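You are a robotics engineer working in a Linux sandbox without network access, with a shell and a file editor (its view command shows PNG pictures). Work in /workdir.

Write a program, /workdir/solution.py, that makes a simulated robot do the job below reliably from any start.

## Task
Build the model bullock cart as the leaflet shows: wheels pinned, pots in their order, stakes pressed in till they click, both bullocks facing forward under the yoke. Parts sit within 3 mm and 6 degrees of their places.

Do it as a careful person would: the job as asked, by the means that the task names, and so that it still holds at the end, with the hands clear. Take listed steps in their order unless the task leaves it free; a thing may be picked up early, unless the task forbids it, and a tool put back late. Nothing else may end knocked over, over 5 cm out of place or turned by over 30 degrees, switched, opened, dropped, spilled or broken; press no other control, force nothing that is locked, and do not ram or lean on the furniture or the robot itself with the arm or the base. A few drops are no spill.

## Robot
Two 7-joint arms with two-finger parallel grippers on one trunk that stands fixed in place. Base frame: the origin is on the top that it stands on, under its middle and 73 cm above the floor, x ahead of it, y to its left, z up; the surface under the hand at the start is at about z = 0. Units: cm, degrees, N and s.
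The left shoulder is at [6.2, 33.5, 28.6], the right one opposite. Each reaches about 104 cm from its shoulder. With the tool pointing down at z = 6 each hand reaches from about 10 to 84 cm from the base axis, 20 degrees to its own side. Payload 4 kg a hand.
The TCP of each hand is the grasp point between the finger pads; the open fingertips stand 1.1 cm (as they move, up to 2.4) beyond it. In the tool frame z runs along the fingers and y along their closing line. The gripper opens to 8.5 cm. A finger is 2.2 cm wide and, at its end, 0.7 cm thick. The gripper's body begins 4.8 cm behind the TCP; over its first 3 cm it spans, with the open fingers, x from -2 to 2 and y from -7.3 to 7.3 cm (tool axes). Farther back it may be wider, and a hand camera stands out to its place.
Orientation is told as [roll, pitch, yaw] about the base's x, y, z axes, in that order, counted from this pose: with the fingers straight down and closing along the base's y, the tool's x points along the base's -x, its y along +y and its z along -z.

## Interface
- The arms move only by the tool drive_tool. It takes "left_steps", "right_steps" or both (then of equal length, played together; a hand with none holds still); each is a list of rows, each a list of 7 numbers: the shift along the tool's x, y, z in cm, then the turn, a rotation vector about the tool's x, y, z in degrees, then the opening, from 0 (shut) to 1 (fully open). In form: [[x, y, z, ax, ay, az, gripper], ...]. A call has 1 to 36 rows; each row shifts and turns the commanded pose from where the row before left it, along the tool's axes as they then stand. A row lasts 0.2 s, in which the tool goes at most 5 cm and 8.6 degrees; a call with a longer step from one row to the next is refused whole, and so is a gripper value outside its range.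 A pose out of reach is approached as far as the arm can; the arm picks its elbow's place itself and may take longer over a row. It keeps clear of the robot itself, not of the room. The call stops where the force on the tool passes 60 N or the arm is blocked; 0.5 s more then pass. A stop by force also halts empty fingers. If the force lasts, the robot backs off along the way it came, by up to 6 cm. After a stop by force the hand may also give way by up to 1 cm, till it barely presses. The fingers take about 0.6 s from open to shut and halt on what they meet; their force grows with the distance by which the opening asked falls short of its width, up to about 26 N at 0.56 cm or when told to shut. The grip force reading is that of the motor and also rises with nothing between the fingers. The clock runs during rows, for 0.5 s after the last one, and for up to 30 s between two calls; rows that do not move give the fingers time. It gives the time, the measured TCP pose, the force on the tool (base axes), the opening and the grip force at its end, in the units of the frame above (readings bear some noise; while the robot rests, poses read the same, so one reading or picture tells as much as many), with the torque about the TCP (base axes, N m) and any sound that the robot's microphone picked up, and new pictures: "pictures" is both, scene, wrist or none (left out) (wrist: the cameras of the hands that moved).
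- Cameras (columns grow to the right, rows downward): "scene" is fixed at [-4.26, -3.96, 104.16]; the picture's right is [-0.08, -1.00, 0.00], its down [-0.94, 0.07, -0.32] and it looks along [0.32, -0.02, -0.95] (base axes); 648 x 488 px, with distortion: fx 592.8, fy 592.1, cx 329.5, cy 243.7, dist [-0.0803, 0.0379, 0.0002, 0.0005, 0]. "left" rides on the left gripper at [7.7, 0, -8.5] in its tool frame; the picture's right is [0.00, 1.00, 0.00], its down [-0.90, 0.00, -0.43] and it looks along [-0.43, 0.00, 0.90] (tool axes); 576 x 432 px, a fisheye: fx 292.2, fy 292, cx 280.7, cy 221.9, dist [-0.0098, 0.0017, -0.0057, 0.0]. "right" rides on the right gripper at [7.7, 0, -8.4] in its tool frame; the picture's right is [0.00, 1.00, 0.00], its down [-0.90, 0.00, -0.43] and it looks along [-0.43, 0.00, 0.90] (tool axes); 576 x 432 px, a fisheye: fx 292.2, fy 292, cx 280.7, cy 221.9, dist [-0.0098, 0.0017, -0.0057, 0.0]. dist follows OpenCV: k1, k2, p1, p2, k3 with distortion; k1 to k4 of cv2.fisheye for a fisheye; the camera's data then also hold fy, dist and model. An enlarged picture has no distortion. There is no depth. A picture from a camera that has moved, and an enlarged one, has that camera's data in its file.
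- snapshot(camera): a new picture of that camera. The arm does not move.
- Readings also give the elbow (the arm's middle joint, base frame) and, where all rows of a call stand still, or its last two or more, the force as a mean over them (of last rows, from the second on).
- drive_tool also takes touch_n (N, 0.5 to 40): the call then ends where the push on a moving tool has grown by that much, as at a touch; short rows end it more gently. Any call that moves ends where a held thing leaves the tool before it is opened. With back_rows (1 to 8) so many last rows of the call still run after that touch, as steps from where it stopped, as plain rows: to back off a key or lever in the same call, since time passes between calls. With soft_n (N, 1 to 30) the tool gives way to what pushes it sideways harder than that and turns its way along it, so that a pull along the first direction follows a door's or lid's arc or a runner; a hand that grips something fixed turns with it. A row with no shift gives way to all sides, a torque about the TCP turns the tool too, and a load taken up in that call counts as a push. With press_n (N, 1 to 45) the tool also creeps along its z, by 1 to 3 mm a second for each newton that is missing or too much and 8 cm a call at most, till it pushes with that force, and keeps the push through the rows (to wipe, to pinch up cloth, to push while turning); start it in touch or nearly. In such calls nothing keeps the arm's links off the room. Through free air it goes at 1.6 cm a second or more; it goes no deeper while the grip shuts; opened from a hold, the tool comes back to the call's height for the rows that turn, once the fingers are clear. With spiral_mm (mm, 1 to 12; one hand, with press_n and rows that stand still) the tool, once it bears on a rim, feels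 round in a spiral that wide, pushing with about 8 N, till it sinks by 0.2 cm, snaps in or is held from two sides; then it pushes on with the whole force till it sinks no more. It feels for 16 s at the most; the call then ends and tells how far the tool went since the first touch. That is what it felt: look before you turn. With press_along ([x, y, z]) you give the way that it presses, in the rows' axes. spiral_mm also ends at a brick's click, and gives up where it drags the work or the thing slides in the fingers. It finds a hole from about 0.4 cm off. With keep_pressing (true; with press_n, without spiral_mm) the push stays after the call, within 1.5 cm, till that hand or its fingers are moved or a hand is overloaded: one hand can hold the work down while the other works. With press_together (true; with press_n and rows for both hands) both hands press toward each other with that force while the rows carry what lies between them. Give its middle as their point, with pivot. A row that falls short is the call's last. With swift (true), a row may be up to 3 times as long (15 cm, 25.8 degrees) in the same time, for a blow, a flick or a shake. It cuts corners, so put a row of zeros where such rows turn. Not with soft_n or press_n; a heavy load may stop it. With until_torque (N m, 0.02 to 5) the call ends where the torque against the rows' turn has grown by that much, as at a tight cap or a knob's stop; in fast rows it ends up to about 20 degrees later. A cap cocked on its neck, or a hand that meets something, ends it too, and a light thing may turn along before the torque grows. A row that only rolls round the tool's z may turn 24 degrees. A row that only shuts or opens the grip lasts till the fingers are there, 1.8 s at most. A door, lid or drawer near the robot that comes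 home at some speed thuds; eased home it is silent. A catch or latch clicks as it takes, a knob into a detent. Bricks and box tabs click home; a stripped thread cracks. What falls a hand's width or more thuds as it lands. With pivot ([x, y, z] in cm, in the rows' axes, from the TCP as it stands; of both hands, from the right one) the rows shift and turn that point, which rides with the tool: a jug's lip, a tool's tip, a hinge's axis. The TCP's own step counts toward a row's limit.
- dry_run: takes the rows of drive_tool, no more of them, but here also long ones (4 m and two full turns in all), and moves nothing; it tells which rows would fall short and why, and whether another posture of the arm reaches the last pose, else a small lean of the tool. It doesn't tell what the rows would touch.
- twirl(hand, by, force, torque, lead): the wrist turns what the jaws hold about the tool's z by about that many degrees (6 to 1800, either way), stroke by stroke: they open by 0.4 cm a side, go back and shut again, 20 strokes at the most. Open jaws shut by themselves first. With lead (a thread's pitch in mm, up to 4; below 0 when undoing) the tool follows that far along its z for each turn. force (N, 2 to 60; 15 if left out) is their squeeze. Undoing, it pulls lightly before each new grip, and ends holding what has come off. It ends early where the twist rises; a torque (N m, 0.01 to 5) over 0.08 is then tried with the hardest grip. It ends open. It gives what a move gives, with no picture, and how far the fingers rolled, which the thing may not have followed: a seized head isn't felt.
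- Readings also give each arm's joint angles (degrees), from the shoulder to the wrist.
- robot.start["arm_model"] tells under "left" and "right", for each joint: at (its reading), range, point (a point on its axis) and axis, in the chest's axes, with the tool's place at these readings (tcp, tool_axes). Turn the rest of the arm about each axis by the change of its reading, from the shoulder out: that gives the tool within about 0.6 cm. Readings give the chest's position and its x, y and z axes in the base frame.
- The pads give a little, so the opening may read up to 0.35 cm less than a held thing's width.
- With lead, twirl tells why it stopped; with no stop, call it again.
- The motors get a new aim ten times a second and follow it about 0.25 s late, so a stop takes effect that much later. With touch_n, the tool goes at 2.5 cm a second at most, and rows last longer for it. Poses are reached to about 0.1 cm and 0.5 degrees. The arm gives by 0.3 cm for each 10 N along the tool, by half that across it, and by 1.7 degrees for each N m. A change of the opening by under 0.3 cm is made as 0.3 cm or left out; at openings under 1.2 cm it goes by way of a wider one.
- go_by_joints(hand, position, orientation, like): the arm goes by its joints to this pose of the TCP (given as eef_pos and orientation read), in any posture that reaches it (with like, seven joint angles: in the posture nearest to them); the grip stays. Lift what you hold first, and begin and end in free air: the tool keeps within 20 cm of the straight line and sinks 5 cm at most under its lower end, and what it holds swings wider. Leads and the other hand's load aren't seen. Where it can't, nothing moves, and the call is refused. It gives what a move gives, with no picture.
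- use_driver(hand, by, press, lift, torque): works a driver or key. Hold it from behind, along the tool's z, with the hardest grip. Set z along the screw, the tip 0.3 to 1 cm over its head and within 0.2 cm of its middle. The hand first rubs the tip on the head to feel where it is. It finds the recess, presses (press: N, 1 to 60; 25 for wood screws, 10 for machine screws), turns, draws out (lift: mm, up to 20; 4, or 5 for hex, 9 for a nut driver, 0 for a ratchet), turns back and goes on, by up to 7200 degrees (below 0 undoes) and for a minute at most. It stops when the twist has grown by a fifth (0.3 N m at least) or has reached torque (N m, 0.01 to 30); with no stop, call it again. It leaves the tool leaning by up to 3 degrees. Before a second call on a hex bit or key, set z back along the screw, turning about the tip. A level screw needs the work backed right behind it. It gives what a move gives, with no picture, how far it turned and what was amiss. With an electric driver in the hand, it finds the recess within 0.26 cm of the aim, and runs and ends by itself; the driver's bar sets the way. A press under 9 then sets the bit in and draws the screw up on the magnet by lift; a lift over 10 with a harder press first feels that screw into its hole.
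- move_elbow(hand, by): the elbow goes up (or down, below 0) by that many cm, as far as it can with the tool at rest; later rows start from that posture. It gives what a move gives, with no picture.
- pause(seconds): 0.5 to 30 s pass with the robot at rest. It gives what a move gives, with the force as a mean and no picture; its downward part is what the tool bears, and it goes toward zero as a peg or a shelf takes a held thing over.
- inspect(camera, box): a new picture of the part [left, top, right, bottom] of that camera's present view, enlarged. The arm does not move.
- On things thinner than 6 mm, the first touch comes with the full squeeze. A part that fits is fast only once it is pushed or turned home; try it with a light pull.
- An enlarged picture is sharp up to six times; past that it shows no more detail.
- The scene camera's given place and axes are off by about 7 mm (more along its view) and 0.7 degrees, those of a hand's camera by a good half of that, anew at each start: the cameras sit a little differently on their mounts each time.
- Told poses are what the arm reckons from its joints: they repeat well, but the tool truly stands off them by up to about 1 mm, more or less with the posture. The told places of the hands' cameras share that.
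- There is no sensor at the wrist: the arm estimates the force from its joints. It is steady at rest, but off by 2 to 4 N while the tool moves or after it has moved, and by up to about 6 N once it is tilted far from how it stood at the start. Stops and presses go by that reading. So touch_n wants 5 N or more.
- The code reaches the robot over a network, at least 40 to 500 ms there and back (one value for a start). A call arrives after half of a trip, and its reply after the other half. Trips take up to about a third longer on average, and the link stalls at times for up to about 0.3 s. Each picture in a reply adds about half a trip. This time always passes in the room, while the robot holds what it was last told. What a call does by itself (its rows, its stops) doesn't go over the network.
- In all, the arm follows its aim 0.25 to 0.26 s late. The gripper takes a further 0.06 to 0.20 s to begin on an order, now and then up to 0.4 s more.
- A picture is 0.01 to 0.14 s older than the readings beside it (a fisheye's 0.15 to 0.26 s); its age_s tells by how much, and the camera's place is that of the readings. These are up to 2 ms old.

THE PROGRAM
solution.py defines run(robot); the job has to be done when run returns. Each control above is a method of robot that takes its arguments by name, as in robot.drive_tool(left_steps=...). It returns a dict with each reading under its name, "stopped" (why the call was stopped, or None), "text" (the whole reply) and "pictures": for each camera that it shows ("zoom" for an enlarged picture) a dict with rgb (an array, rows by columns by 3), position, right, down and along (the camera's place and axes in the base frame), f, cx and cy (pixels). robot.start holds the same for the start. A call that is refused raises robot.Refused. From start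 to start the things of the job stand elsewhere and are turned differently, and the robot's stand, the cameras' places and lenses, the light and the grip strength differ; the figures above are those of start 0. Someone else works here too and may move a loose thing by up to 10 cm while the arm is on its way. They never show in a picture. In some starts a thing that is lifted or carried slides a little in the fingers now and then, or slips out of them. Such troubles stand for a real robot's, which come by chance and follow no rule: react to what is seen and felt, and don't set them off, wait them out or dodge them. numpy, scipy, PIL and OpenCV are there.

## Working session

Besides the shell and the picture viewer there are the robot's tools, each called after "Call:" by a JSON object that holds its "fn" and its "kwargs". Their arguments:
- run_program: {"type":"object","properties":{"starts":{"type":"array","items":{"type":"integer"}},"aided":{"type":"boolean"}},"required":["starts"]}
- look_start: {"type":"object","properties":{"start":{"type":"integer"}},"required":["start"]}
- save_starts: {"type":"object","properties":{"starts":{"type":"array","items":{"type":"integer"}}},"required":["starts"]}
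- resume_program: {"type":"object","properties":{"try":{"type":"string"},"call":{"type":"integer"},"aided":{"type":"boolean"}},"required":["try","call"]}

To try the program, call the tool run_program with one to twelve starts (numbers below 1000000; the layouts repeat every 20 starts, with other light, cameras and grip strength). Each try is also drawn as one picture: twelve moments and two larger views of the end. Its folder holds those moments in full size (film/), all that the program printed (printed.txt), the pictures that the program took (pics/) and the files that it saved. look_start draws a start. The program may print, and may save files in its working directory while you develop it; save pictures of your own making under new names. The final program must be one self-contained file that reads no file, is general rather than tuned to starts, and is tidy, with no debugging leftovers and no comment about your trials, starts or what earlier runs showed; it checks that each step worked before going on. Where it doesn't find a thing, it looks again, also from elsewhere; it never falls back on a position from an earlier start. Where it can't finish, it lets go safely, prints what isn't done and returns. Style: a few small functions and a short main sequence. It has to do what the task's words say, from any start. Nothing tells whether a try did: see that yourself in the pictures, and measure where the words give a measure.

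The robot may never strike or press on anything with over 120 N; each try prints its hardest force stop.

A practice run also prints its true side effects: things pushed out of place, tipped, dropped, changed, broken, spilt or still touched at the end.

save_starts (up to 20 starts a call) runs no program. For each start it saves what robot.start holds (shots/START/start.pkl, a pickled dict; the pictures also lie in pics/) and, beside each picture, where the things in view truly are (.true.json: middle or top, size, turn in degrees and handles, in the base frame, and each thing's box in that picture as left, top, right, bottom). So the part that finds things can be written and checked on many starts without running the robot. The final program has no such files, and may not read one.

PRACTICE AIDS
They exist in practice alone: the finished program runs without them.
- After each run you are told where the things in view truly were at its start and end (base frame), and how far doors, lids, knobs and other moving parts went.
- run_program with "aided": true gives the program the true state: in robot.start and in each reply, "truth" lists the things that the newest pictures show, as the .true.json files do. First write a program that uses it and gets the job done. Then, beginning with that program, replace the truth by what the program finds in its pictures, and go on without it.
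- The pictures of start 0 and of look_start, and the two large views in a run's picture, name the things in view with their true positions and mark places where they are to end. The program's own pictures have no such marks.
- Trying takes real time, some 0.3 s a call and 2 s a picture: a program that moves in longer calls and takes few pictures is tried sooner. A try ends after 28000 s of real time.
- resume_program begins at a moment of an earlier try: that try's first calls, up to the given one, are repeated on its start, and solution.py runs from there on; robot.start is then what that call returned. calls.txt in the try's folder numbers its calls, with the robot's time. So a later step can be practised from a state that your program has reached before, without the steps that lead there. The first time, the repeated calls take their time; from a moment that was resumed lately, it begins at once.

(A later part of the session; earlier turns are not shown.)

```bash
cd /workdir && cat src/g_arm.py src/h_plan.py
```

```text
# ---------------------------------------------------------------- the arms

MOUNT = frame((7.7, 0, -8.45), np.array([[0, 1, 0], [-0.903, 0, -0.4296], [-0.4296, 0, 0.903]]).T)
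FULL_WIDTH = 8.5


class Arm:
    """The chain of one arm's joints, to tell what it can reach and in what posture."""

    def __init__(self, start, side):
        model = start["arm_model"][side]
        self.chest = frame(start["chest position"], np.array(start["chest axes"]).T)
        self.at, self.points, self.axes = np.array(model["at"]), np.array(model["point"]), unit(np.array(model["axis"]))
        self.tool = frame(model["tcp"], Rotation.from_matrix(np.array(model["tool_axes"]).T).as_matrix())
        self.low, self.high = np.array(model["range"]).T + np.array([[7, 7, 7, 18, 7, 7, 7], [-7, -7, -7, -4, -7, -7, -7]])
        self.shoulder = placed(self.chest, self.points[1])
        self.wrist_length = np.linalg.norm(self.points[5] - model["tcp"])

    def forward(self, angles):
        """The tool's pose, and how it moves for a degree of each joint."""
        pose, points, axes = self.chest, [], []
        turns = Rotation.from_rotvec(self.axes * (angles - self.at)[:, None], degrees=True).as_matrix()
        for point, axis, turned in zip(self.points, self.axes, turns):
            points.append(placed(pose, point))
            axes.append(pose[:3, :3] @ axis)
            pose = pose @ frame(point - turned @ point, turned)
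        pose = pose @ self.tool
        return pose, np.vstack([np.radians(np.cross(axes, pose[:3, 3] - points)).T, np.transpose(axes)])

    def posture(self, goal):
        """Joint angles with the elbow up that reach the goal, or None."""
        reach = goal[:3, 3] - self.wrist_length * goal[:3, 2] - self.shoulder
        if not 25.5 < np.linalg.norm(reach) < 72.5:
            return None
        heading = np.degrees(np.arctan2(reach[1], reach[0])) * np.sign(self.axes[0, 2])
        angles = np.array([heading, 20.0, 0, 110, 0, 50, 0])
        for count in range(60):
            pose, jacobian = self.forward(angles)
            error = step_between(pose, goal)
            if count > 8 and np.abs(error).max() < 0.1:
                return angles
            free = np.ones(7)
            for _ in range(2):
                solver = np.linalg.pinv(jacobian * free, 1e-3)
                settle = np.array([0, 0, -0.5 * angles[2], 0, 0, 0, 0]) * free * (count < 30)
                change = solver @ error + settle - solver @ (jacobian @ settle)
                free = 1.0 - (((angles <= self.low) & (change < 0)) | ((angles >= self.high) & (change > 0)))
            angles = angles + change * min(1, 25 / max(np.abs(change).max(), 1e-9))
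            if count < 12:
                angles[6] = (angles[6] + 180) % 360 - 180
            angles = np.clip(angles, self.low, self.high) if count >= 12 else angles
            if count == 8 and ((angles < self.low) | (angles > self.high)).any():
                angles[6] = np.clip(angles[6], self.low[6], self.high[6])
        return None


class Hand:
    """One arm with its gripper and camera. Both hands share the latest readings."""

    def __init__(self, robot, side, readings):
        self.robot, self.side, self.readings = robot, side, readings
        self.arm = Arm(robot.start, side)
        self.mount, self.tint = MOUNT, np.ones(3)
        self.opening, self.heard = FULL_WIDTH, ""
        self.load = None                                # the thing that it holds, placed in the tool's frame

    @property
    def pose(self):
        axes = Rotation.from_euler("xyz", self.readings[self.side + "_orientation"], degrees=True).as_matrix()
        return frame(self.readings[self.side + "_eef_pos"], axes) @ FINGERS_DOWN

    @property
    def width(self):
        return self.readings[self.side + "_width"]

    @property
    def angles(self):
        return np.array(self.readings[self.side + "_joint angles"])

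    def order(self, control, **arguments):
        reply = getattr(self.robot, control)(**arguments)
        self.readings.update(reply)
        self.heard += " ".join(line for line in reply["text"].splitlines() if line.startswith("heard"))
        if self.load and self.width < self.load.kind.width - 0.5:
            raise Trouble(f"the {self.load.kind.name} is not in the hand")
        return reply["stopped"]

    def follow(self, poses, **options):
        """Drives through the poses, one a row. Returns whether a touch that was asked for ended it."""
        rows = [[*map(float, step_between(np.eye(4), inverse(last) @ pose)), float(min(self.opening / FULL_WIDTH, 1))]
                for last, pose in zip([self.pose] + poses, poses)]
        for first in range(0, len(rows), 36):
            stopped = self.order("drive_tool", **{self.side + "_steps": rows[first:first + 36]}, **options)
            if stopped and not options:
                raise Trouble(f"the {self.side} hand was stopped: {stopped}")
            if stopped:
                return True
        return False

    def move(self, *goals, stride=3.0, **options):
        """Drives in straight lines through the goals, by stride cm a row at most."""
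        poses = []
        for last, goal in zip((self.pose, *goals), goals):
            step = step_between(last, goal)
            count = int(max(np.linalg.norm(step[:3]) / stride, np.linalg.norm(step[3:]) / 7.5)) + 1
            poses += [nudged(last, step * (k + 1) / count) for k in range(count)]
        return self.follow(poses, **options)

    def open_to(self, width):
        self.opening = width
        self.follow([self.pose])

    def look(self, points=None):
        """A picture from the hand's camera: all that it sees, or enlarged around the points."""
        if points is None:
            picture = self.robot.snapshot(camera=self.side)["pictures"][self.side]
        else:
            whole = View(self.robot.start["pictures"][self.side], self.pose, self.mount)
            pixels = whole.project(points)
            half = np.clip(np.ptp(pixels, axis=0).max() / 2 + 12, 48, 200)
            middle = np.clip((pixels.min(0) + pixels.max(0)) / 2, half, whole.size - half)
            part = np.r_[middle - half, middle + half].astype(int).tolist()
            picture = self.robot.inspect(camera=self.side, box=part)["pictures"]["zoom"]
        return View(picture, self.pose, self.mount, self.width, self.tint)


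# ---------------------------------------------------------------- planning

WRIST = Block(np.vstack([circle(4.8, z, 8) for z in (-36, -19)]))
ROOM = [Block(np.vstack([circle(5, z, 8) for z in (0, top)]) + (x, y, 0))
        for x, y, top in ((6.2, 33.5, 35), (6.2, -33.5, 35), (0, 0, 100))] + box((-20, 120), (-99, 99), (-5, 0)).blocks
PLAY = 1.3                                              # how much wider than a thing the jaws open for it


@lru_cache
def hand_points(width):
    """Points all over the hand at this opening, and the room that each of them wants."""
    blocks = gripper_shape(width).blocks + CAMERA_BOX.blocks + [WRIST]
    points = [block.corners for block in blocks]
    for block in blocks:
        for a, b in itertools.combinations(block.corners, 2):
            points.append(np.linspace(a, b, int(np.linalg.norm(b - a) / 0.3) + 2))
    points = np.vstack(points)
    behind = fingertip_z(width) - points[:, 2]
    cell = np.select([behind < 4, behind < 11], [0.45, 1.0], 2.5)[:, None]
    keep = np.unique(np.c_[np.floor(points / cell), cell], axis=0, return_index=True)[1]
    return points[keep], 0.08 + 0.06 * behind[keep]


def clearance(points, wants, blocks):
    """The least room that the points have to spare, up to 1 cm."""
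    gaps = cdist([block.middle for block in blocks], points) - [[block.radius] for block in blocks] - wants
    near = [(block, np.flatnonzero(row < 1)) for block, row in zip(blocks, gaps) if row.min() < 1]
    return min([1.0] + [(block.distance(points[which]) - wants[which]).min() for block, which in near])


def hand_clearance(tool, width, blocks):
    points, wants = hand_points(round(width, 1))
    return clearance(placed(tool, points), wants, blocks)


def strain(hand, tool):
    """A rough price of a tool pose: for its tilt, its reach, a camera facing the shoulder, and reaching across."""
    outward = tool[:3, 3] - hand.arm.wrist_length * tool[:3, 2] - hand.arm.shoulder
    reach = np.linalg.norm(outward)
    twist = angle_between(tool[:3, 0] * [1, 1, 0], outward * [1, 1, 0])
    across = -tool[1, 3] * np.sign(hand.arm.shoulder[1])
    excess = np.array([(29 - reach) / 3, (reach - 55) / 20, (across - 12) / 15]).clip(0)
    return (angle_between(tool[:3, 2], -Z) / 35) ** 2 + (twist / 170) ** 4 + excess @ excess


def stance(hand, tools, stations, blocks, watched=np.zeros((0, 3))):
    """The price and the index of the best of these tool poses, or (inf, None).

    The hand must be free at each station (a shift from the pose, an opening) and reach the first and the last;
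    from the last one its camera should see the watched points."""
    best = (np.inf, None)
    for price, k in sorted((strain(hand, tool), k) for k, tool in enumerate(tools)):
        if price >= min(best[0], 9):
            break
        poses = [shift(*way) @ tools[k] for way, _ in stations]
        spare = 1.0
        for pose, (_, width) in zip(poses, stations):
            spare = min(spare, hand_clearance(pose, width, blocks)) if spare > 0 else spare
        if spare > 0:
            price += 3 * max(0.2 - spare, 0)
            price += 2 * hidden(watched, (poses[-1] @ hand.mount)[:3, 3], blocks).sum() / max(len(watched), 1)
            if price < best[0] and all(hand.arm.posture(pose) is not None for pose in (poses[0], poses[-1])):
                best = (price, k)
    return best


@lru_cache
def grips(kind):
    """The ways to hold a kind of thing, each as a price and the tool's pose in the thing's frame; cheapest first."""
    found = []
    sides = (0,) if kind.round else (0, 180)
    for (rank, pinch), side, lean, bite, aside in itertools.product(
            enumerate(kind.pinches), sides, range(-60, 61, 15), (1.0, 0.7, 0.45), (0, -0.5, 0.5)):
        grip = pinch @ turn(Z, side) @ turn(Y, lean) @ shift(aside, 0, bite - fingertip_z(kind.width))
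        if hand_clearance(grip, kind.width + 0.8, kind.shape.blocks) > 0:
            found.append((0.7 * rank + (lean / 60) ** 2 + 0.6 * (1 - bite) + 0.6 * abs(aside), grip))
    return sorted(found, key=lambda pair: pair[0])


def taking(hand, thing, grip, blocks):
    """The price and the twin for taking a thing with this grip."""
    width = thing.kind.width
    stations = [(0 * Z, width + PLAY), (0 * Z, width + 0.8), (2 * Z, width + PLAY), (5 * Z, width + PLAY)]
    low = placed(thing.pose, thing.kind.shape.points)[:, 2].min()
    ground = box((-4, 4), (-4, 4), (low - 1, low)).at(shift(*thing.pose[:2, 3])).blocks
    rack = thing.extra.at(thing.pose).blocks
    price, k = stance(hand, [thing.pose @ twin @ grip for twin in thing.kind.twins], stations, blocks + ground + rack,
                      thing.coat[::3, :3])
    return price, thing.kind.twins[k or 0]


def setting(hand, kind, home, grip, blocks):
    """The price and the twin for bringing a thing that is held with this grip to its home pose."""
    start = home[:3, 2] * (kind.entry + 0.5)
    stations = [(0 * Z, kind.width), (0 * Z, kind.width + 0.8), (3 * Z, kind.width + 0.8), (start / 2, kind.width),
                (start + 4 * Z, kind.width), (start, kind.width)]
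    price, k = stance(hand, [home @ twin @ grip for twin in kind.twins], stations, blocks,
                      placed(home, kind.coat[::3, :3]) + start)
    return price, kind.twins[k or 0]


def plan(hands, thing, home, blocks):
    """The cheapest way to bring a thing home in one grip: (price, hand, the tool's pose in the thing's frame)."""
    best = (np.inf, None, None)
    for base, grip in grips(thing.kind):
        for hand in hands:
            if base + 0.3 < best[0]:
                price, twin = taking(hand, thing, grip, blocks)
                if base + price < best[0]:
                    price += base + setting(hand, thing.kind, home, grip, blocks)[0]
                    best = min(best, (price, hand, twin @ grip), key=lambda way: way[0])
    return best


def route(hand, goal, blocks, top):
    """Poses from over the hand to over the goal, along which the joints turn evenly and all stays above top."""
    posture = hand.arm.posture(goal)
    if posture is None:
        raise Trouble(f"the {hand.side} hand cannot reach {goal[:3, 3].round(1)}")
    shares = np.linspace(0, 1, int(np.abs(posture - hand.angles).max() / 15) + 3)
    path = [hand.arm.forward(hand.angles + (posture - hand.angles) * share)[0] for share in shares]
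    first, last = step_between(path[0], hand.pose), step_between(path[-1], goal)
    path = [nudged(pose, first + (last - first) * share) for pose, share in zip(path, shares)]
    points = hand_points(round(hand.width, 1))[0]
    if hand.load:
        points = np.vstack([points, placed(hand.load.pose, hand.load.kind.shape.corners())])
    for level in top + np.arange(0, 24, 2):
        lifted = [shift(z=max(level - placed(pose, points)[:, 2].min(), 0)) @ pose for pose in path]
        if all(clearance(placed(pose, points), np.full(len(points), 0.8), blocks) > 0 for pose in lifted[1:-1]):
            return lifted
    raise Trouble(f"the {hand.side} hand has no free way to {goal[:3, 3].round(1)}")
```

```bash
cd /workdir && cat src/i_site.py src/j_work.py
```

```text
# ---------------------------------------------------------------- the work place

GOOD = 0.25                                             # the least mark of a fit that is believed
ON_TABLE = (0.4, 0.4, 0.03, 0.15, 0.15, 2)


def downward(x, y, z, heading=0.0):
    return shift(x, y, z) @ turn(Z, heading) @ FINGERS_DOWN


class Site:
    """The two hands, and what is known of the things around them."""

    def __init__(self, robot):
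        readings = dict(robot.start)
        self.hands = [Hand(robot, side, readings) for side in ("left", "right")]
        self.cart = self.leaflet = None
        self.loose, self.racks, self.built = [], [], []
        self.busy = None

    def blocks(self, *but):
        things = [thing for thing in (self.cart, self.leaflet, *self.loose) if thing and thing not in but]
        return ROOM + self.racks + [block for thing in things for block in thing.blocks]

    def hover(self, hand, goal):
        """Takes the hand to a safe height over the goal, with the other hand out of the way."""
        if self.busy not in (None, hand):
            self.park(self.busy)
        self.busy = hand
        tops = [block.corners[:, 2].max() for thing in (self.cart, *self.loose) if thing for block in thing.blocks]
        path = route(hand, goal, self.blocks(), max(tops + [10]) + 1.5)
        hand.move(path[0])
        hand.move(*path[1:])

    def go(self, hand, goal):
        self.hover(hand, goal)
        hand.move(goal)

    def park(self, hand):
        side = np.sign(hand.arm.shoulder[1])
        self.hover(hand, downward(30, side * 46, 32, 180))
        self.busy = None

    def view_of(self, hand, x, y, z, headings=range(0, 360, 45)):
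        """A picture from above this place, or none if the hand cannot get there."""
        tools = [downward(x, y, z, heading) for heading in headings]
        _, k = stance(hand, tools, [(0 * Z, hand.width)], self.blocks())
        if k is None:
            return []
        self.go(hand, tools[k])
        return [hand.look()]

    def nearest_hand(self, point):
        return min(self.hands, key=lambda hand: np.linalg.norm(hand.arm.shoulder - point))

    def first_look(self):
        """Finds the cart from high above, and learns each camera's colour cast from the bare wood."""
        views = []
        for hand in self.hands:
            side = np.sign(hand.arm.shoulder[1])
            self.go(hand, shift(38, 26 * side - 8, 35) @ turn(Y, 14) @ FINGERS_DOWN)
            views.append(hand.look())
            hand.tint = views[-1].tint = np.median(views[-1].rgb[30:230, 130:450], axis=(0, 1))
        survey = Survey(views)
        self.cart, = survey.find(CART.rests(), 1, [])[:1]
        self.leaflet, = survey.find(LEAFLET.rests(), 1, [])[:1]

    def calibrate(self, hand):
        """Finds how the camera sits on the hand, from the finger pads and three views of the cart."""
        x, y = self.cart.pose[:2, 3]
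        views = [view for dx, dy, heading in ((-5, 0, 180), (0, 5, 90), (3, 0, 0))
                 for view in self.view_of(hand, x + dx, y + dy, 20, [heading])]
        sights = [(view, CART.shape, hiders_for(view, [])) for view in views] + [(views[0], gripper_shape(hand.width), [])]

        def relate(x):
            mount, cart = nudged(hand.mount, x[:6]), nudged(self.cart.pose, x[6:12])
            tools = [nudged(view.tool, error) for view, error in zip(views, x[12:].reshape(-1, 6))]
            return [(tool @ mount, cart) for tool in tools] + [(mount, np.eye(4))]

        for count, reach in ((len(views), 0.8), (len(sights), 0.25)):
            leeway = [0.4] * 6 + [1, 1, 0.01, 0.1, 0.1, 3] + [0.045] * 6 * len(views)
            x, agreement = align(sights[:count], relate, leeway, reach)
            hand.mount, self.cart.pose = nudged(hand.mount, x[:6]), nudged(self.cart.pose, x[6:12])
        if agreement < 0.7:
            raise Trouble(f"the {hand.side} camera could not be calibrated")
        for view in views:
            view.pose = view.tool @ hand.mount
        return views

    def take_stock(self, views):
        """Finds the loose parts."""
        middle = placed(self.cart.pose, (8.5, 0, 0))
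        for hand in self.hands[::-1]:
            side = np.sign(hand.arm.shoulder[1])
            for dx, dy in ((-5, 22), (3, 30), (-5, 38)):
                views += self.view_of(hand, middle[0] + dx, middle[1] + side * dy, 24)
        survey = Survey(views)
        self.leaflet, = survey.find(LEAFLET.rests(), 1, [])[:1]
        for kind, count in KIT.items():
            self.loose += survey.find(kind.rests()[:1], count, self.blocks())[:count]

    def check_cart(self, hand, views):
        """Fits the cart to these views anew."""
        x, y = self.cart.pose[:2, 3]
        heading = np.degrees(np.arctan2(self.cart.pose[1, 0], self.cart.pose[0, 0]))
        level = replace(self.cart, pose=shift(x, y) @ turn(Z, heading))
        held = replace(hand.load, pose=hand.pose @ hand.load.pose).blocks if hand.load else []
        mark, cart = fit(views, level, self.blocks(self.cart) + held, ON_TABLE, 0.3)
        if mark < 0.5:
            raise Trouble("the cart is not where it was")
        self.cart = cart


# ---------------------------------------------------------------- the work

UNMOVED, SLID = (0.1, 0.02, 0.004, 0.3, 0.1, 0.3), (0.3, 0.02, 0.3, 0.7, 6, 0.7)


@dataclass(eq=False)
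class Seat:
    """A part's place, in the cart's frame."""
    kind: Kind
    pose: np.ndarray


def seats_for(pot_order):
    """All places, in the order of the leaflet's steps."""
    return ([Seat(WHEEL, shift(0, side * WHEEL_Y, AXLE_Z) @ turn(X, -90 * side)) for side in SIDES]
            + [Seat(PIN, shift(0, side * PIN_Y, AXLE_Z + 0.6)) for side in SIDES]
            + [Seat(POTS[paint], shift(x, 0, DECK_Z - 0.8)) for paint, x in zip(pot_order, WELL_XS)]
            + [Seat(STAKE, shift(x, side * STAKE_Y, DECK_Z)) for side in SIDES for x in STAKE_XS]
            + [Seat(RAIL, shift(0, side * STAKE_Y, DECK_Z + 3.3)) for side in SIDES]
            + [Seat(BULLOCK, shift(BULLOCK_X, side * BULLOCK_Y, BOARD_Z)) for side in SIDES]
            + [Seat(YOKE, shift(YOKE_X, 0, POLE_Z) @ turn(Z, 90))])


def pick(site, hand, thing, grip):
    """Looks at the thing from close by, takes it with this grip and lifts it clear."""
    kind = thing.kind
    hand.opening = kind.width + PLAY
    site.go(hand, shift(z=5) @ thing.pose @ grip)
    mark, seen = fit([hand.look()], thing, site.blocks(thing))
    if mark < 0.15:
        raise Trouble(f"the {kind.name} is not where it was")
    thing.pose = seen.pose
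    goal = thing.pose @ grip
    hand.move(shift(z=2) @ goal)
    if hand.move(goal, stride=0.5, touch_n=9):
        raise Trouble(f"the fingers met something beside the {kind.name}")
    hand.open_to(0)
    site.loose.remove(thing)
    site.racks += thing.extra.at(thing.pose).blocks
    off_centre = step_between(inverse(grip), inverse(hand.pose) @ thing.pose)
    hand.load = Thing(kind, nudged(inverse(grip), off_centre * [1, 0, 1, 0, 1, 0]))
    hand.move(shift(z=3) @ hand.pose, stride=1.0)


def check_load(hand):
    """Fits the held thing to an enlarged picture: it may have slid or turned between the pads."""
    load = hand.load
    view = hand.look(placed(hand.pose @ load.pose, load.kind.shape.corners()))
    views = [View(view.picture, np.eye(4), hand.mount, view.width, view.tint)]
    mark, hand.load = fit(views, load, [], UNMOVED, 0.15)
    for slide in (0, 0.3, 0.6):
        guess = replace(load, pose=shift(*(-slide * view.tool[2, :3] * [1, 0, 1])) @ load.pose)
        better, slid = fit(views, guess, [], SLID, 0.3)
        if better > 1.15 * mark:
            mark, hand.load = better / 1.15, slid


def insert(site, hand, seat):
    """Carries the held thing to its seat and slides it in."""
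    kind = seat.kind
    price, twin = setting(hand, kind, site.cart.pose @ seat.pose, inverse(hand.load.pose), site.blocks())

    def tool(gap):
        return site.cart.pose @ seat.pose @ shift(z=gap) @ twin @ inverse(hand.load.pose)

    def gap():
        return (inverse(site.cart.pose @ seat.pose) @ hand.pose @ hand.load.pose @ inverse(twin))[2, 3]

    def look():
        check_load(hand)
        site.check_cart(hand, [hand.look()])

    site.hover(hand, tool(kind.entry + 0.5))
    look()
    for attempt in range(4):
        hand.move(tool(kind.entry + 0.5), stride=1.5)
        look()
        hand.move(tool(kind.entry + 0.2))
        if kind is WHEEL:
            hand.move(tool(kind.entry - 0.8), stride=0.25, touch_n=8)
            site.check_cart(hand, [hand.look()])
        else:
            hand.move(tool(-0.1), stride=0.25, touch_n=8)
        if 0.15 < gap() < kind.entry - 0.4:
            hand.move(tool(-0.1), stride=0.25, touch_n=12)
        if gap() < 0.25:
            return
    raise Trouble(f"the {kind.name} does not go in")


def misfit(site, hand, seat):
    """How far the part lies from its seat in an enlarged picture: (shift, turn), or None if it is not seen there."""
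    site.check_cart(hand, [hand.look()])
    home = site.cart.pose @ seat.pose
    view = hand.look(placed(home, seat.kind.shape.corners()))
    mark, seen = fit([view], Thing(seat.kind, home), site.blocks(), (0.1, 0.1, 0.05, 3, 3, 3), 0.3)
    return step_between(home, seen.pose) if mark > 0.1 else None


def let_go(site, hand, seat):
    """Opens the jaws, and grips the part anew for as long as it comes to rest askew."""
    kind, hand.load = seat.kind, None
    for attempt in range(10):
        hand.open_to(kind.width + 0.8)
        error = misfit(site, hand, seat)
        if error is None or kind is not PIN or abs(error[3:] @ hand.pose[:3, 0]) < 4.7:
            break
        across = hand.pose[:3, 1]
        middle = placed(site.cart.pose, seat.pose[:3, 3]) - 0.4 * error[:3]
        for _ in range(3):
            if abs((middle - hand.pose[:3, 3]) @ across) > 0.03:
                hand.move(hand.pose @ shift(y=(middle - hand.pose[:3, 3]) @ across))
        hand.open_to(kind.width + 0.06)
    hand.move(shift(z=5) @ hand.pose, stride=1.5)
    return error is not None and np.linalg.norm(error[:3]) < 0.3


def press_home(site, hand, seat):
    """Presses a stake down with the shut fingertips until it clicks."""
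    top = site.cart.pose @ seat.pose @ shift(z=4.75 + fingertip_z(0))
    tools = [top @ spin @ FINGERS_DOWN @ shift(y=0.25) for spin in SPINS]
    _, k = stance(hand, tools, [(0 * Z, 0), (3 * Z, 0)], site.blocks())
    hand.opening = 0
    site.go(hand, shift(z=0.4) @ tools[k])
    for force in (20, 32, 45):
        if "snap" not in hand.heard:
            hand.follow([hand.pose] * 4, press_n=force)
    hand.move(shift(z=5) @ tools[k], stride=1.5)
    if "snap" not in hand.heard:
        raise Trouble("the stake did not click")


def choose(site, seat):
    """Which part to take for a seat, with which hand and grip."""
    best = (np.inf, None, None, None)
    for thing in sorted((thing for thing in site.loose if thing.kind is seat.kind), key=lambda thing: -thing.pose[0, 3]):
        if best[0] > 1.2:
            way = plan(site.hands, thing, site.cart.pose @ seat.pose, site.blocks(thing))
            best = min(best, (*way, thing), key=lambda way: way[0])
    if best[1] is None:
        raise Trouble(f"there is no way to take the {seat.kind.name}")
    return best[1:]


def fill(site, seat):
    hand, grip, thing = choose(site, seat)
    pick(site, hand, thing, grip)
    hand.heard = ""
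    insert(site, hand, seat)
    if not let_go(site, hand, seat):
        raise Trouble(f"the {seat.kind.name} does not sit in its place")
    if seat.kind is STAKE and "snap" not in hand.heard:
        press_home(site, hand, seat)
    site.cart.extra += seat.kind.shape.plain(0.5 if seat.kind is STAKE else 0.2).at(seat.pose)
    site.built.append(seat)


def run(robot):
    site = Site(robot)
    site.first_look()
    views = [view for hand in site.hands for view in site.calibrate(hand)]
    site.take_stock(views)
    for seat in seats_for(("orange", "purple", "teal")):
        fill(site, seat)
    site.park(site.busy)
```

```bash
cd /workdir && cat dev/lib.py dev/wrap.py dev/ed.py dev/brief.py dev/sf.py dev/events.py dev/inhand.py dev/plan1.py dev/find1.py dev/mos.py; ls runs runs/014* | head -50
```

```text
import sys,glob,pickle,time,json
sys.path.insert(0,'/workdir'); sys.path.insert(0,'/workdir/dev')
src=''.join(open(f).read() for f in sorted(glob.glob('/workdir/src/[a-z]_*.py')))
exec(compile(src,'src','exec'))
from mos import mosaic
np.set_printoptions(precision=2,suppress=True,linewidth=170)
def bgr(v): return cv2.cvtColor(np.clip(v.rgb,0,255).astype(np.uint8),cv2.COLOR_RGB2BGR)
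def rot(i): return cv2.rotate(i,cv2.ROTATE_180)
def survey_log(n):
    f=sorted(glob.glob(f'/workdir/runs/00[789]_start{n}/log.pkl'))[-1]
    return pickle.load(open(f,'rb'))
def view_of(e,mount=MOUNT): return View(e['pic'],e['tool'],mount,e['width'])
def draw(v,shape,pose,im=None,k=2,col=(0,255,0),hiders=()):
    if im is None: im=cv2.resize(bgr(v),None,fx=k,fy=k,interpolation=cv2.INTER_CUBIC)
    o=Outline(v,shape,pose,hiders)
    for p in o.pixels: cv2.circle(im,tuple(np.round(((p+0.5)*k-0.5)*8).astype(int)),6,col,-1,cv2.LINE_AA,3)
    return im
SH=dict(cart=cart_shape(),wheel=wheel_shape(),pin=pin_shape(),stake=stake_shape(),rail=bar_shape(14.4,(-6,0,6),'blue'),yoke=bar_shape(11.6,(0,),'red'),bullock=bullock_shape(),**{c+' pot':pot_shape(c) for c in('orange','purple','teal')})
def truth_parts(truth):
    out=[];seen=set()
    for t in truth:
        key=(t['name'],tuple(np.round(t['centre'],0)))
        if key in seen: continue
        seen.add(key)
        n=t['name']; P=shift(*t['centre'])@turn(Z,t['yaw'])
        if n=='cart body': out.append(('cart',shift(*t['centre'][:2],0.04)@turn(Z,t['yaw'])@shift(-8.5)))
        elif n=='cart wheel': out.append(('wheel',P@turn(X,90)))
        elif n=='brass linchpin': out.append(('pin',P@shift(z=0.2)))
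        elif n=='side rail': out.append(('rail',P@shift(z=-0.5)))
        elif n=='red yoke': out.append(('yoke',P@turn(Z,90)@shift(z=-0.5)))
        elif n=='toy bullock': out.append(('bullock',P@shift(-1.9,0,-4.5)))
        elif n.endswith('pot'): out.append((n,P@shift(z=-2.5)))
        elif n=='yellow stake': out.append(('stake',P@shift(z=-2.0)))
    st=sorted([p for k,p in out if k=='stake'],key=lambda p:p[0,3])
    if len(st)==3:
        d=unit(st[2][:3,3]-st[0][:3,3])*4.4
        out+=[('stake',shift(*(d*k))@st[2]) for k in(1,2,3)]
    return out
def mounts():
    return pickle.load(open('/workdir/dev/mounts.pkl','rb'))

KIND={'cart':CART,'wheel':WHEEL,'pin':PIN,'stake':STAKE,'rail':RAIL,'yoke':YOKE,'bullock':BULLOCK,**{c+' pot':POTS[c] for c in POTS}}
def views_of(n,tags,nominal=False):
    L=survey_log(n); M=mounts(); out=[]
    for t in tags:
        s=L[t]['side']; o=L['overL' if s=='left' else 'overR']
        tint=np.median(np.float32(o['pic']['rgb'][30:230,130:450]).reshape(-1,3),0)
        out.append(View(L[t]['pic'],L[t]['tool'],MOUNT if nominal else M[n,s],L[t]['width'],tint))
    return out
def err(kind,P,T):
    e=[step_between(T@s,P) for s in kind.twins]
    e=min(e,key=lambda e:np.linalg.norm(e[3:])+10*np.linalg.norm(e[:3]))
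    if len(kind.twins)>=24: e[3:]-=T[:3,2]*(e[3:]@T[:3,2])
    return e
def old_view(r,tag):
    L=pickle.load(open(f'/workdir/runs/{r}_start0/log.pkl','rb')); e=[e for e in L if e['tag']==tag][0]; s=e['hand']
    rd=e['read']; tool=frame(rd[s+'_eef_pos'],Rotation.from_euler('xyz',rd[s+'_orientation'],degrees=True).as_matrix())@FINGERS_DOWN
    o=survey_log(0)['overL' if s=='left' else 'overR']
    return View(e['pic'],tool,mounts()[0,s],rd[s+'_width'],np.median(np.float32(o['pic']['rgb'][30:230,130:450]).reshape(-1,3),0))
def replies(run):
    f=open(sorted(glob.glob(f'/workdir/runs/{run}*/replies.pkl'))[-1],'rb'); out=[('start',{},pickle.load(f))]
    while True:
        try: n,a,r=pickle.load(f)
        except (EOFError,pickle.UnpicklingError): return out
        out.append((n,a,{**{k:v for k,v in out[-1][2].items() if k.startswith(('left_','right_'))},**r}))
def tool_of(r,s): return frame(r[s+'_eef_pos'],Rotation.from_euler('xyz',r[s+'_orientation'],degrees=True).as_matrix())@FINGERS_DOWN
def fits(run):
    f=open(sorted(glob.glob(f'/workdir/runs/{run}*/fits.pkl'))[-1],'rb'); out=[]
    while True:
        try: out.append(pickle.load(f))
        except (EOFError,pickle.UnpicklingError): return out
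BYNAME={k.name:k for k in [CART,LEAFLET,*KIT]}
def fit_views(R,F):
    return [View(list(R[i][2]['pictures'].values())[0],tool,inverse(tool)@pose,w,tint) for i,tool,pose,w,tint in F['views']]
def fit_blocks(F): return [Block(c) for c in F['blocks']]
def fit_thing(F,key='before'): return Thing(BYNAME[F['kind']],F[key],Shape(blocks=[Block(c) for c in F['extra']]))


# ---- development wrapper (not part of the final program)
import pickle as _pk, time as _time, traceback as _tb
np.set_printoptions(precision=2, suppress=True, linewidth=200)
class _Spy:
    def __init__(s, robot):
        s._r = robot; s.start = robot.start; s.Refused = robot.Refused; s.n = 0; s.ids = {}; s.truth = robot.start.get('truth')
        s.f = open('replies.pkl', 'wb'); _pk.dump(dict(robot.start), s.f)
    def __getattr__(s, name):
        def call(**a):
            r = getattr(s._r, name)(**a); s.n += 1
            _pk.dump((name, a, dict(r)), s.f); s.f.flush()
            if r.get('truth'): s.truth = r['truth']
            for p in (r.get('pictures') or {}).values(): s.ids[id(p)] = s.n
            side = 'left' if 'left_steps' in a else 'right' if 'right_steps' in a else a.get('hand') or a.get('camera')
            heard = [l for l in r['text'].splitlines() if l.startswith('heard')]
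            if name == 'drive_tool':
                o = {k: v for k, v in a.items() if not k.endswith('steps')}
                _log(f"   #{s.n} {side[0]} {len(a[side+'_steps'])}r", o or '', np.array(r[side+'_eef_pos']), np.array(r[side+'_orientation']), 'F', np.array(r[side+'_ft_force']), 'w', r[side+'_width'], (r['stopped'] or '')[:60], *heard)
            else: _log(f"   #{s.n} {name} {side}", r.get('stopped') or '', *heard)
            return r
        return call
_LOG = []
def _log(*a):
    if not _LOG: _LOG.append(open('log.txt', 'w'))
    print(*a, file=_LOG[0], flush=True)
def _wrap(name, show):
    f = globals()[name]
    def g(*a, **k):
        r = f(*a, **k); show(r, *a, **k); return r
    globals()[name] = g
_FITS = []
def _show_fit(r, views, thing, blocks, *a, **k):
    if _QUIET: return
    _log(f"  fit {thing.kind.name} mark {r[0]:.2f} at", r[1].pose[:3, 3], 'step', step_between(thing.pose, r[1].pose))
    if not _FITS: _FITS.append(open('fits.pkl', 'wb'))
    _pk.dump(dict(call=_SPY[0].n, kind=thing.kind.name, views=[(_SPY[0].ids.get(id(v.picture)), v.tool, v.pose, v.width, v.tint) for v in views], before=thing.pose, after=r[1].pose, mark=r[0],
                  extra=[b.corners for b in thing.extra.blocks], blocks=[np.float32(b.corners) for b in blocks], args=a), _FITS[0]); _FITS[0].flush()
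_wrap('fit', _show_fit)
_QUIET = []
_find0 = Survey.find
def _find(self, rests, count, *a, **k):
    _QUIET.append(1); t = _time.time(); r = _find0(self, rests, count, *a, **k); _QUIET.pop()
    _log('  find', rests[0].kind.name, len(rests), [(round(getattr(x, 'mark', -1), 2), x.pose[:3, 3].round(1).tolist()) for x in r[:count + 1]], '%.1fs' % (_time.time() - t)); return r
Survey.find = _find
_fill0 = fill
def fill(site, seat):
    _log('== fill', seat.kind.name, seat.pose[:3, 3], 'call', _SPY[0].n); return _fill0(site, seat)
_run0, _SPY = run, []
def run(robot):
    _SPY[:] = [_Spy(robot)]
    try: _run0(_SPY[0])
    except Exception: 
        _log(_tb.format_exc()); print(_tb.format_exc().splitlines()[-1])
def sub(f,a,b):
    f='/workdir/'+f; s=open(f).read(); assert s.count(a)==1,(f,a,s.count(a)); open(f,'w').write(s.replace(a,b))
def between(f,a,b,new):
    f='/workdir/'+f; s=open(f).read(); i=s.index(a); j=s.index(b,i+1) if b else len(s); open(f,'w').write(s[:i]+new+s[j:])
import sys,re,glob
f=sorted(glob.glob(f'/workdir/runs/{sys.argv[1]}*/log.txt'))[-1]
a=int(sys.argv[2]) if len(sys.argv)>2 else 0; b=int(sys.argv[3]) if len(sys.argv)>3 else 10**6
n=0
for l in open(f):
    m=re.match(r'\s+#(\d+)',l)
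    if m: n=int(m[1])
    if not a<=n<=b: continue
    if m and not re.search('stop|heard|press_n|touch_n|spiral',l): continue
    print(re.sub(r'\s+',' ',l.replace('np.float64',''))[:150])
# usage: sf.py run call:kind[:index[:key]] ...  -> v/a.png
exec(open('/workdir/dev/lib.py').read())
run=sys.argv[1]; R=replies(run); FF=fits(run); ims=[]
for spec in sys.argv[2:]:
    p=spec.split(':'); F=[f for f in FF if f['call']==int(p[0]) and p[1] in f['kind']][int(p[2]) if len(p)>2 else 0]
    v=fit_views(R,F)[0]; t=fit_thing(F,p[3] if len(p)>3 else 'after'); k=750/v.size[0]
    im=cv2.resize(np.clip(bgr(v)*1.0/max(np.percentile(v.rgb,97),1)*230,0,255).astype(np.uint8),None,fx=k,fy=k,interpolation=cv2.INTER_CUBIC)
    ims.append(draw(v,t.shape,t.pose,im,k=k,hiders=hiders_for(v,fit_blocks(F))))
mosaic(ims,2,'/workdir/v/a.png',1)
# truth changes, and seated state at the end
exec(open('/workdir/dev/lib.py').read())
for run in sys.argv[1:]:
  for d in sorted(glob.glob(f'/workdir/runs/{run}*'),key=lambda d:(d[:17],len(d),d)):
    run=d.split('/')[-1]+'/../'+d.split('/')[-1]; 
    f=open(d+'/log.txt').read(); fills=[l for l in f.splitlines() if l.startswith('== fill')]
    print(d.split('/')[-1],len(fills),fills[-1][8:] if fills else '', '|', f.splitlines()[-2][-70:] if 'Traceback' in f else 'done')
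exec(open('/workdir/dev/lib.py').read())
NAME={'wheel':'cart wheel','linchpin':'brass linchpin','stake':'yellow stake','rail':'side rail','yoke':'red yoke','bullock':'toy bullock'}
MID={'wheel':(0,0,0),'linchpin':(0,0,-.2),'stake':(0,0,1.95),'rail':(0,0,.5),'yoke':(0,0,.5),'bullock':(1.93,0,4.53)}
def held_truth(R,call,side,kind,pose):
    mid=np.array(MID.get(kind,(0,0,2.5))); out=[]
    lo=hi=call
    w=R[call][2][side+'_width']
    while abs(R[lo-1][2][side+'_width']-w)<0.15: lo-=1
    while hi+1<len(R) and abs(R[hi+1][2][side+'_width']-w)<0.15 and 'touch_n' not in R[hi+1][1]: hi+=1
    for i in range(lo,hi+1):
        T=tool_of(R[i][2],side)
        for t in R[i][2].get('truth',[]):
            if t['name']==NAME.get(kind,kind) and R[i][0]=='drive_tool':
                p=placed(inverse(T),t['centre'])
                if np.linalg.norm(p-placed(pose,mid))<1.5: out.append(p)
    return np.array(out),mid
if __name__=='__main__':
  for run in sys.argv[1:]:
    R=replies(run); FF=fits(run); seen=set()
    for k,F in enumerate(FF):
        if R[F['call']][0]!='inspect' or F['call'] in seen or F['kind']=='cart': continue
        seen.add(F['call']); side=R[F['call']][1]['camera']
        tr,mid=held_truth(R,F['call'],side,F['kind'],F['before'])
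        if len(tr) and F['call']-3 not in seen: print(F['call'],F['kind'][:6],len(tr),'sd',tr.std(0),'prior-truth',placed(F['before'],mid)-tr.mean(0),'slid-truth',placed(FF[k+1]['after'],mid)-tr.mean(0),'pitch %.1f'%step_between(F['before'],FF[k+1]['after'])[4],'marks %.2f %.2f'%(F['mark'],FF[k+1]['mark']))
exec(open('/workdir/dev/lib.py').read())
class Rb: pass
for n in map(int,sys.argv[1:]):
    r=Rb(); r.start=pickle.load(open(f'/workdir/shots/{n}/start.pkl','rb'))
    site=Site(r); T=truth_parts(survey_log(n)['truth'])
    for k,p in T:
        if k=='cart': site.cart=Thing(CART,p)
        else: site.loose.append(Thing(KIND[k],p,KIND[k].rack))
    S=Survey(views_of(n,['overL','overR','calL0','calL1','calR2','leaf'])); site.leaflet=S.find(LEAFLET.rests(),1,[])[0]
    for seat in seats_for(("orange", "purple", "teal")):
        t=time.time(); home=site.cart.pose@seat.pose
        hand,grip,thing=choose(site,seat); price=plan([hand],thing,home,site.blocks(thing))[0]
        site.loose.remove(thing); site.racks+=thing.extra.at(thing.pose).blocks
        if hand is None: print(n,seat.kind.name,'NONE')
        else:
            a=thing.pose@grip; b=home@setting(hand,seat.kind,home,grip,site.blocks())[1]@grip
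            hd=lambda p:np.degrees(np.arctan2(p[1,0],p[0,0]))
            print(n,'%-10s %.2f %s'%(seat.kind.name,price,hand.side[0]),'tilt %.0f %.0f'%(angle_between(a[:3,2],-Z),angle_between(b[:3,2],-Z)),'cam %.0f %.0f'%(hd(a),hd(b)),'tip',placed(grip,[0,0,fingertip_z(seat.kind.width)]),'%.1fs'%(time.time()-t))
        site.cart.extra+=seat.kind.shape.bulk().at(seat.pose)
print(len(hand_points(2.0)[0]),site.hands[0].arm.wrist_length)
exec(open('/workdir/dev/lib.py').read())
R={}
for n in map(int,sys.argv[1:]):
    L=survey_log(n); T=truth_parts(L['truth'])
    t=time.time(); S=Survey(views_of(n,['overL','overR'],True))
    def rec(kind,f,cnt):
        es=[min((err(kind,x.pose,p) for k,p in T if KIND[k] is kind),key=lambda e:np.linalg.norm(e[:3])) for x in f[:cnt]] if kind is not LEAFLET else [np.zeros(6)]
        R.setdefault(kind.name,[]).append((f[cnt-1].mark if len(f)>=cnt else 0,f[cnt].mark if len(f)>cnt else 0,np.abs(es).max(0),time.time()-t,n))
    rec(CART,S.find(CART.rests()[:1],1,[]),1)
    known=Thing(CART,[p for k,p in T if k=='cart'][0]).blocks
    S=Survey(views_of(n,['overL','overR','calL0','calL1','calR2','leaf']))
    for kind,cnt in {LEAFLET:1,**KIT}.items():
        t=time.time(); f=S.find(kind.rests()[:1],cnt,known); known+=[b for x in f[:cnt] for b in x.blocks]; rec(kind,f,cnt)
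for k,r in R.items():
    print('%-11s'%k,'true',np.sort([x[0] for x in r])[:3],'false',np.sort([x[1] for x in r])[-3:],'err',np.max([x[2] for x in r],0),'%.1fs'%max(x[3] for x in r),'worst',min(r,key=lambda x:x[0])[4])
import sys,cv2,numpy as np
def mosaic(ims,cols,out,scale=1.0):
    h=max(i.shape[0] for i in ims); w=max(i.shape[1] for i in ims)
    ims=[cv2.copyMakeBorder(i,0,h-i.shape[0],0,w-i.shape[1],cv2.BORDER_CONSTANT) for i in ims]
    while len(ims)%cols: ims.append(np.zeros_like(ims[0]))
    m=np.vstack([np.hstack(ims[j:j+cols]) for j in range(0,len(ims),cols)])
    if scale!=1: m=cv2.resize(m,None,fx=scale,fy=scale,interpolation=cv2.INTER_AREA if scale<1 else cv2.INTER_CUBIC)
    cv2.imwrite(out,m)
if __name__=='__main__':
    out,cols,scale=sys.argv[1],int(sys.argv[2]),float(sys.argv[3])
    ims=[]
    for f in sys.argv[4:]:
        r=f.endswith(':r')
        i=cv2.imread(f[:-2] if r else f)
        ims.append(cv2.rotate(i,cv2.ROTATE_180) if r else i)
    mosaic(ims,cols,out,scale)
runs:
002_start1
003_start0
004_start0
005_start0
006_start0
007_start0
007_start2
008_start1
008_start10
008_start3
008_start4
008_start5
008_start6
008_start7
008_start8
008_start9
009_start0
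010_start0
011_start0
012_start0
012_start1
013_start0
014_start2
014_start3
014_start4
014_start5
014_start6
014_start7

runs/014_start2:
calls.txt
film
film.png
fits.pkl
log.txt
pics
printed.txt
replies.pkl
solution.py

runs/014_start3:
calls.txt
film
film.png
log.txt
pics
printed.txt
replies.pkl
solution.py
```

View /workdir/start0/pics/000_scene.png

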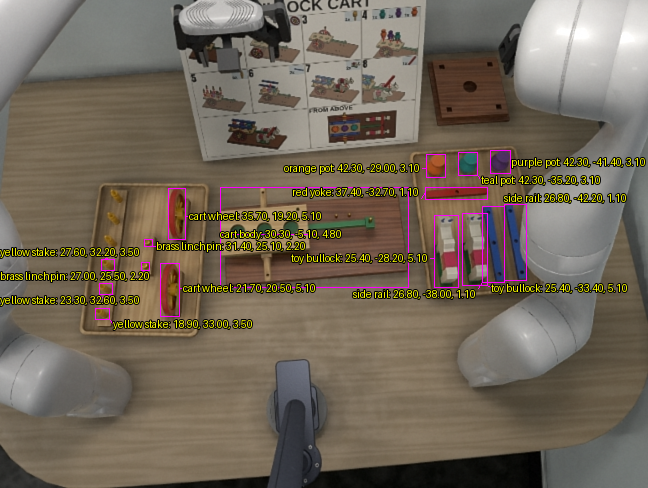

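```bash
cd /workdir && tail -22 runs/014_start2/log.txt | cut -c1-200; echo; tail -22 runs/014_start7/log.txt | cut -c1-200; echo; cat runs/014_start2/printed.txt; tail -3 runs/014_start7/calls.txt; ls runs/014_start7/film
```

```text
    ~~~~^^^^^^^^^^^^
  File "solution.py", line 1250, in fill
    _log('== fill', seat.kind.name, seat.pose[:3, 3], 'call', _SPY[0].n); return _fill0(site, seat)
                                                                                 ~~~~~~^^^^^^^^^^^^
  File "solution.py", line 1185, in fill
    insert(site, hand, seat)
    ~~~~~~^^^^^^^^^^^^^^^^^^
  File "solution.py", line 1109, in insert
    site.hover(hand, tool(kind.entry + 0.5))
    ~~~~~~~~~~^^^^^^^^^^^^^^^^^^^^^^^^^^^^^^
  File "solution.py", line 956, in hover
    hand.move(*path[1:])
    ~~~~~~~~~^^^^^^^^^^^
  File "solution.py", line 771, in move
    return self.follow(poses, **options)
           ~~~~~~~~~~~^^^^^^^^^^^^^^^^^^
  File "solution.py", line 757, in follow
    stopped = self.order("drive_tool", **{self.side + "_steps": rows[first:first + 36]}, **options)
  File "solution.py", line 749, in order
    raise Trouble(f"the {self.load.kind.name} is not in the hand")
<run_path>.Trouble: the stake is not in the hand


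         ~~~~~^^^^^^^^^
  File "solution.py", line 1200, in run
    fill(site, seat)
    ~~~~^^^^^^^^^^^^
  File "solution.py", line 1250, in fill
    _log('== fill', seat.kind.name, seat.pose[:3, 3], 'call', _SPY[0].n); return _fill0(site, seat)
                                                                                 ~~~~~~^^^^^^^^^^^^
  File "solution.py", line 1183, in fill
    pick(site, hand, thing, grip)
    ~~~~^^^^^^^^^^^^^^^^^^^^^^^^^
  File "solution.py", line 1078, in pick
    hand.move(shift(z=3) @ hand.pose, stride=1.0)
    ~~~~~~~~~^^^^^^^^^^^^^^^^^^^^^^^^^^^^^^^^^^^^
  File "solution.py", line 771, in move
    return self.follow(poses, **options)
           ~~~~~~~~~~~^^^^^^^^^^^^^^^^^^
  File "solution.py", line 757, in follow
    stopped = self.order("drive_tool", **{self.side + "_steps": rows[first:first + 36]}, **options)
  File "solution.py", line 749, in order
    raise Trouble(f"the {self.load.kind.name} is not in the hand")
<run_path>.Trouble: the yoke is not in the hand


<run_path>.Trouble: the stake is not in the hand
465 670.1 s drive_tool
466 671.4 s drive_tool
467 672.9 s drive_tool
00_0s.png
01_27s.png
02_59s.png
03_91s.png
04_132s.png
05_166s.png
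06_221s.png
07_283s.png
08_350s.png
09_432s.png
10_562s.png
11_673s.png
```

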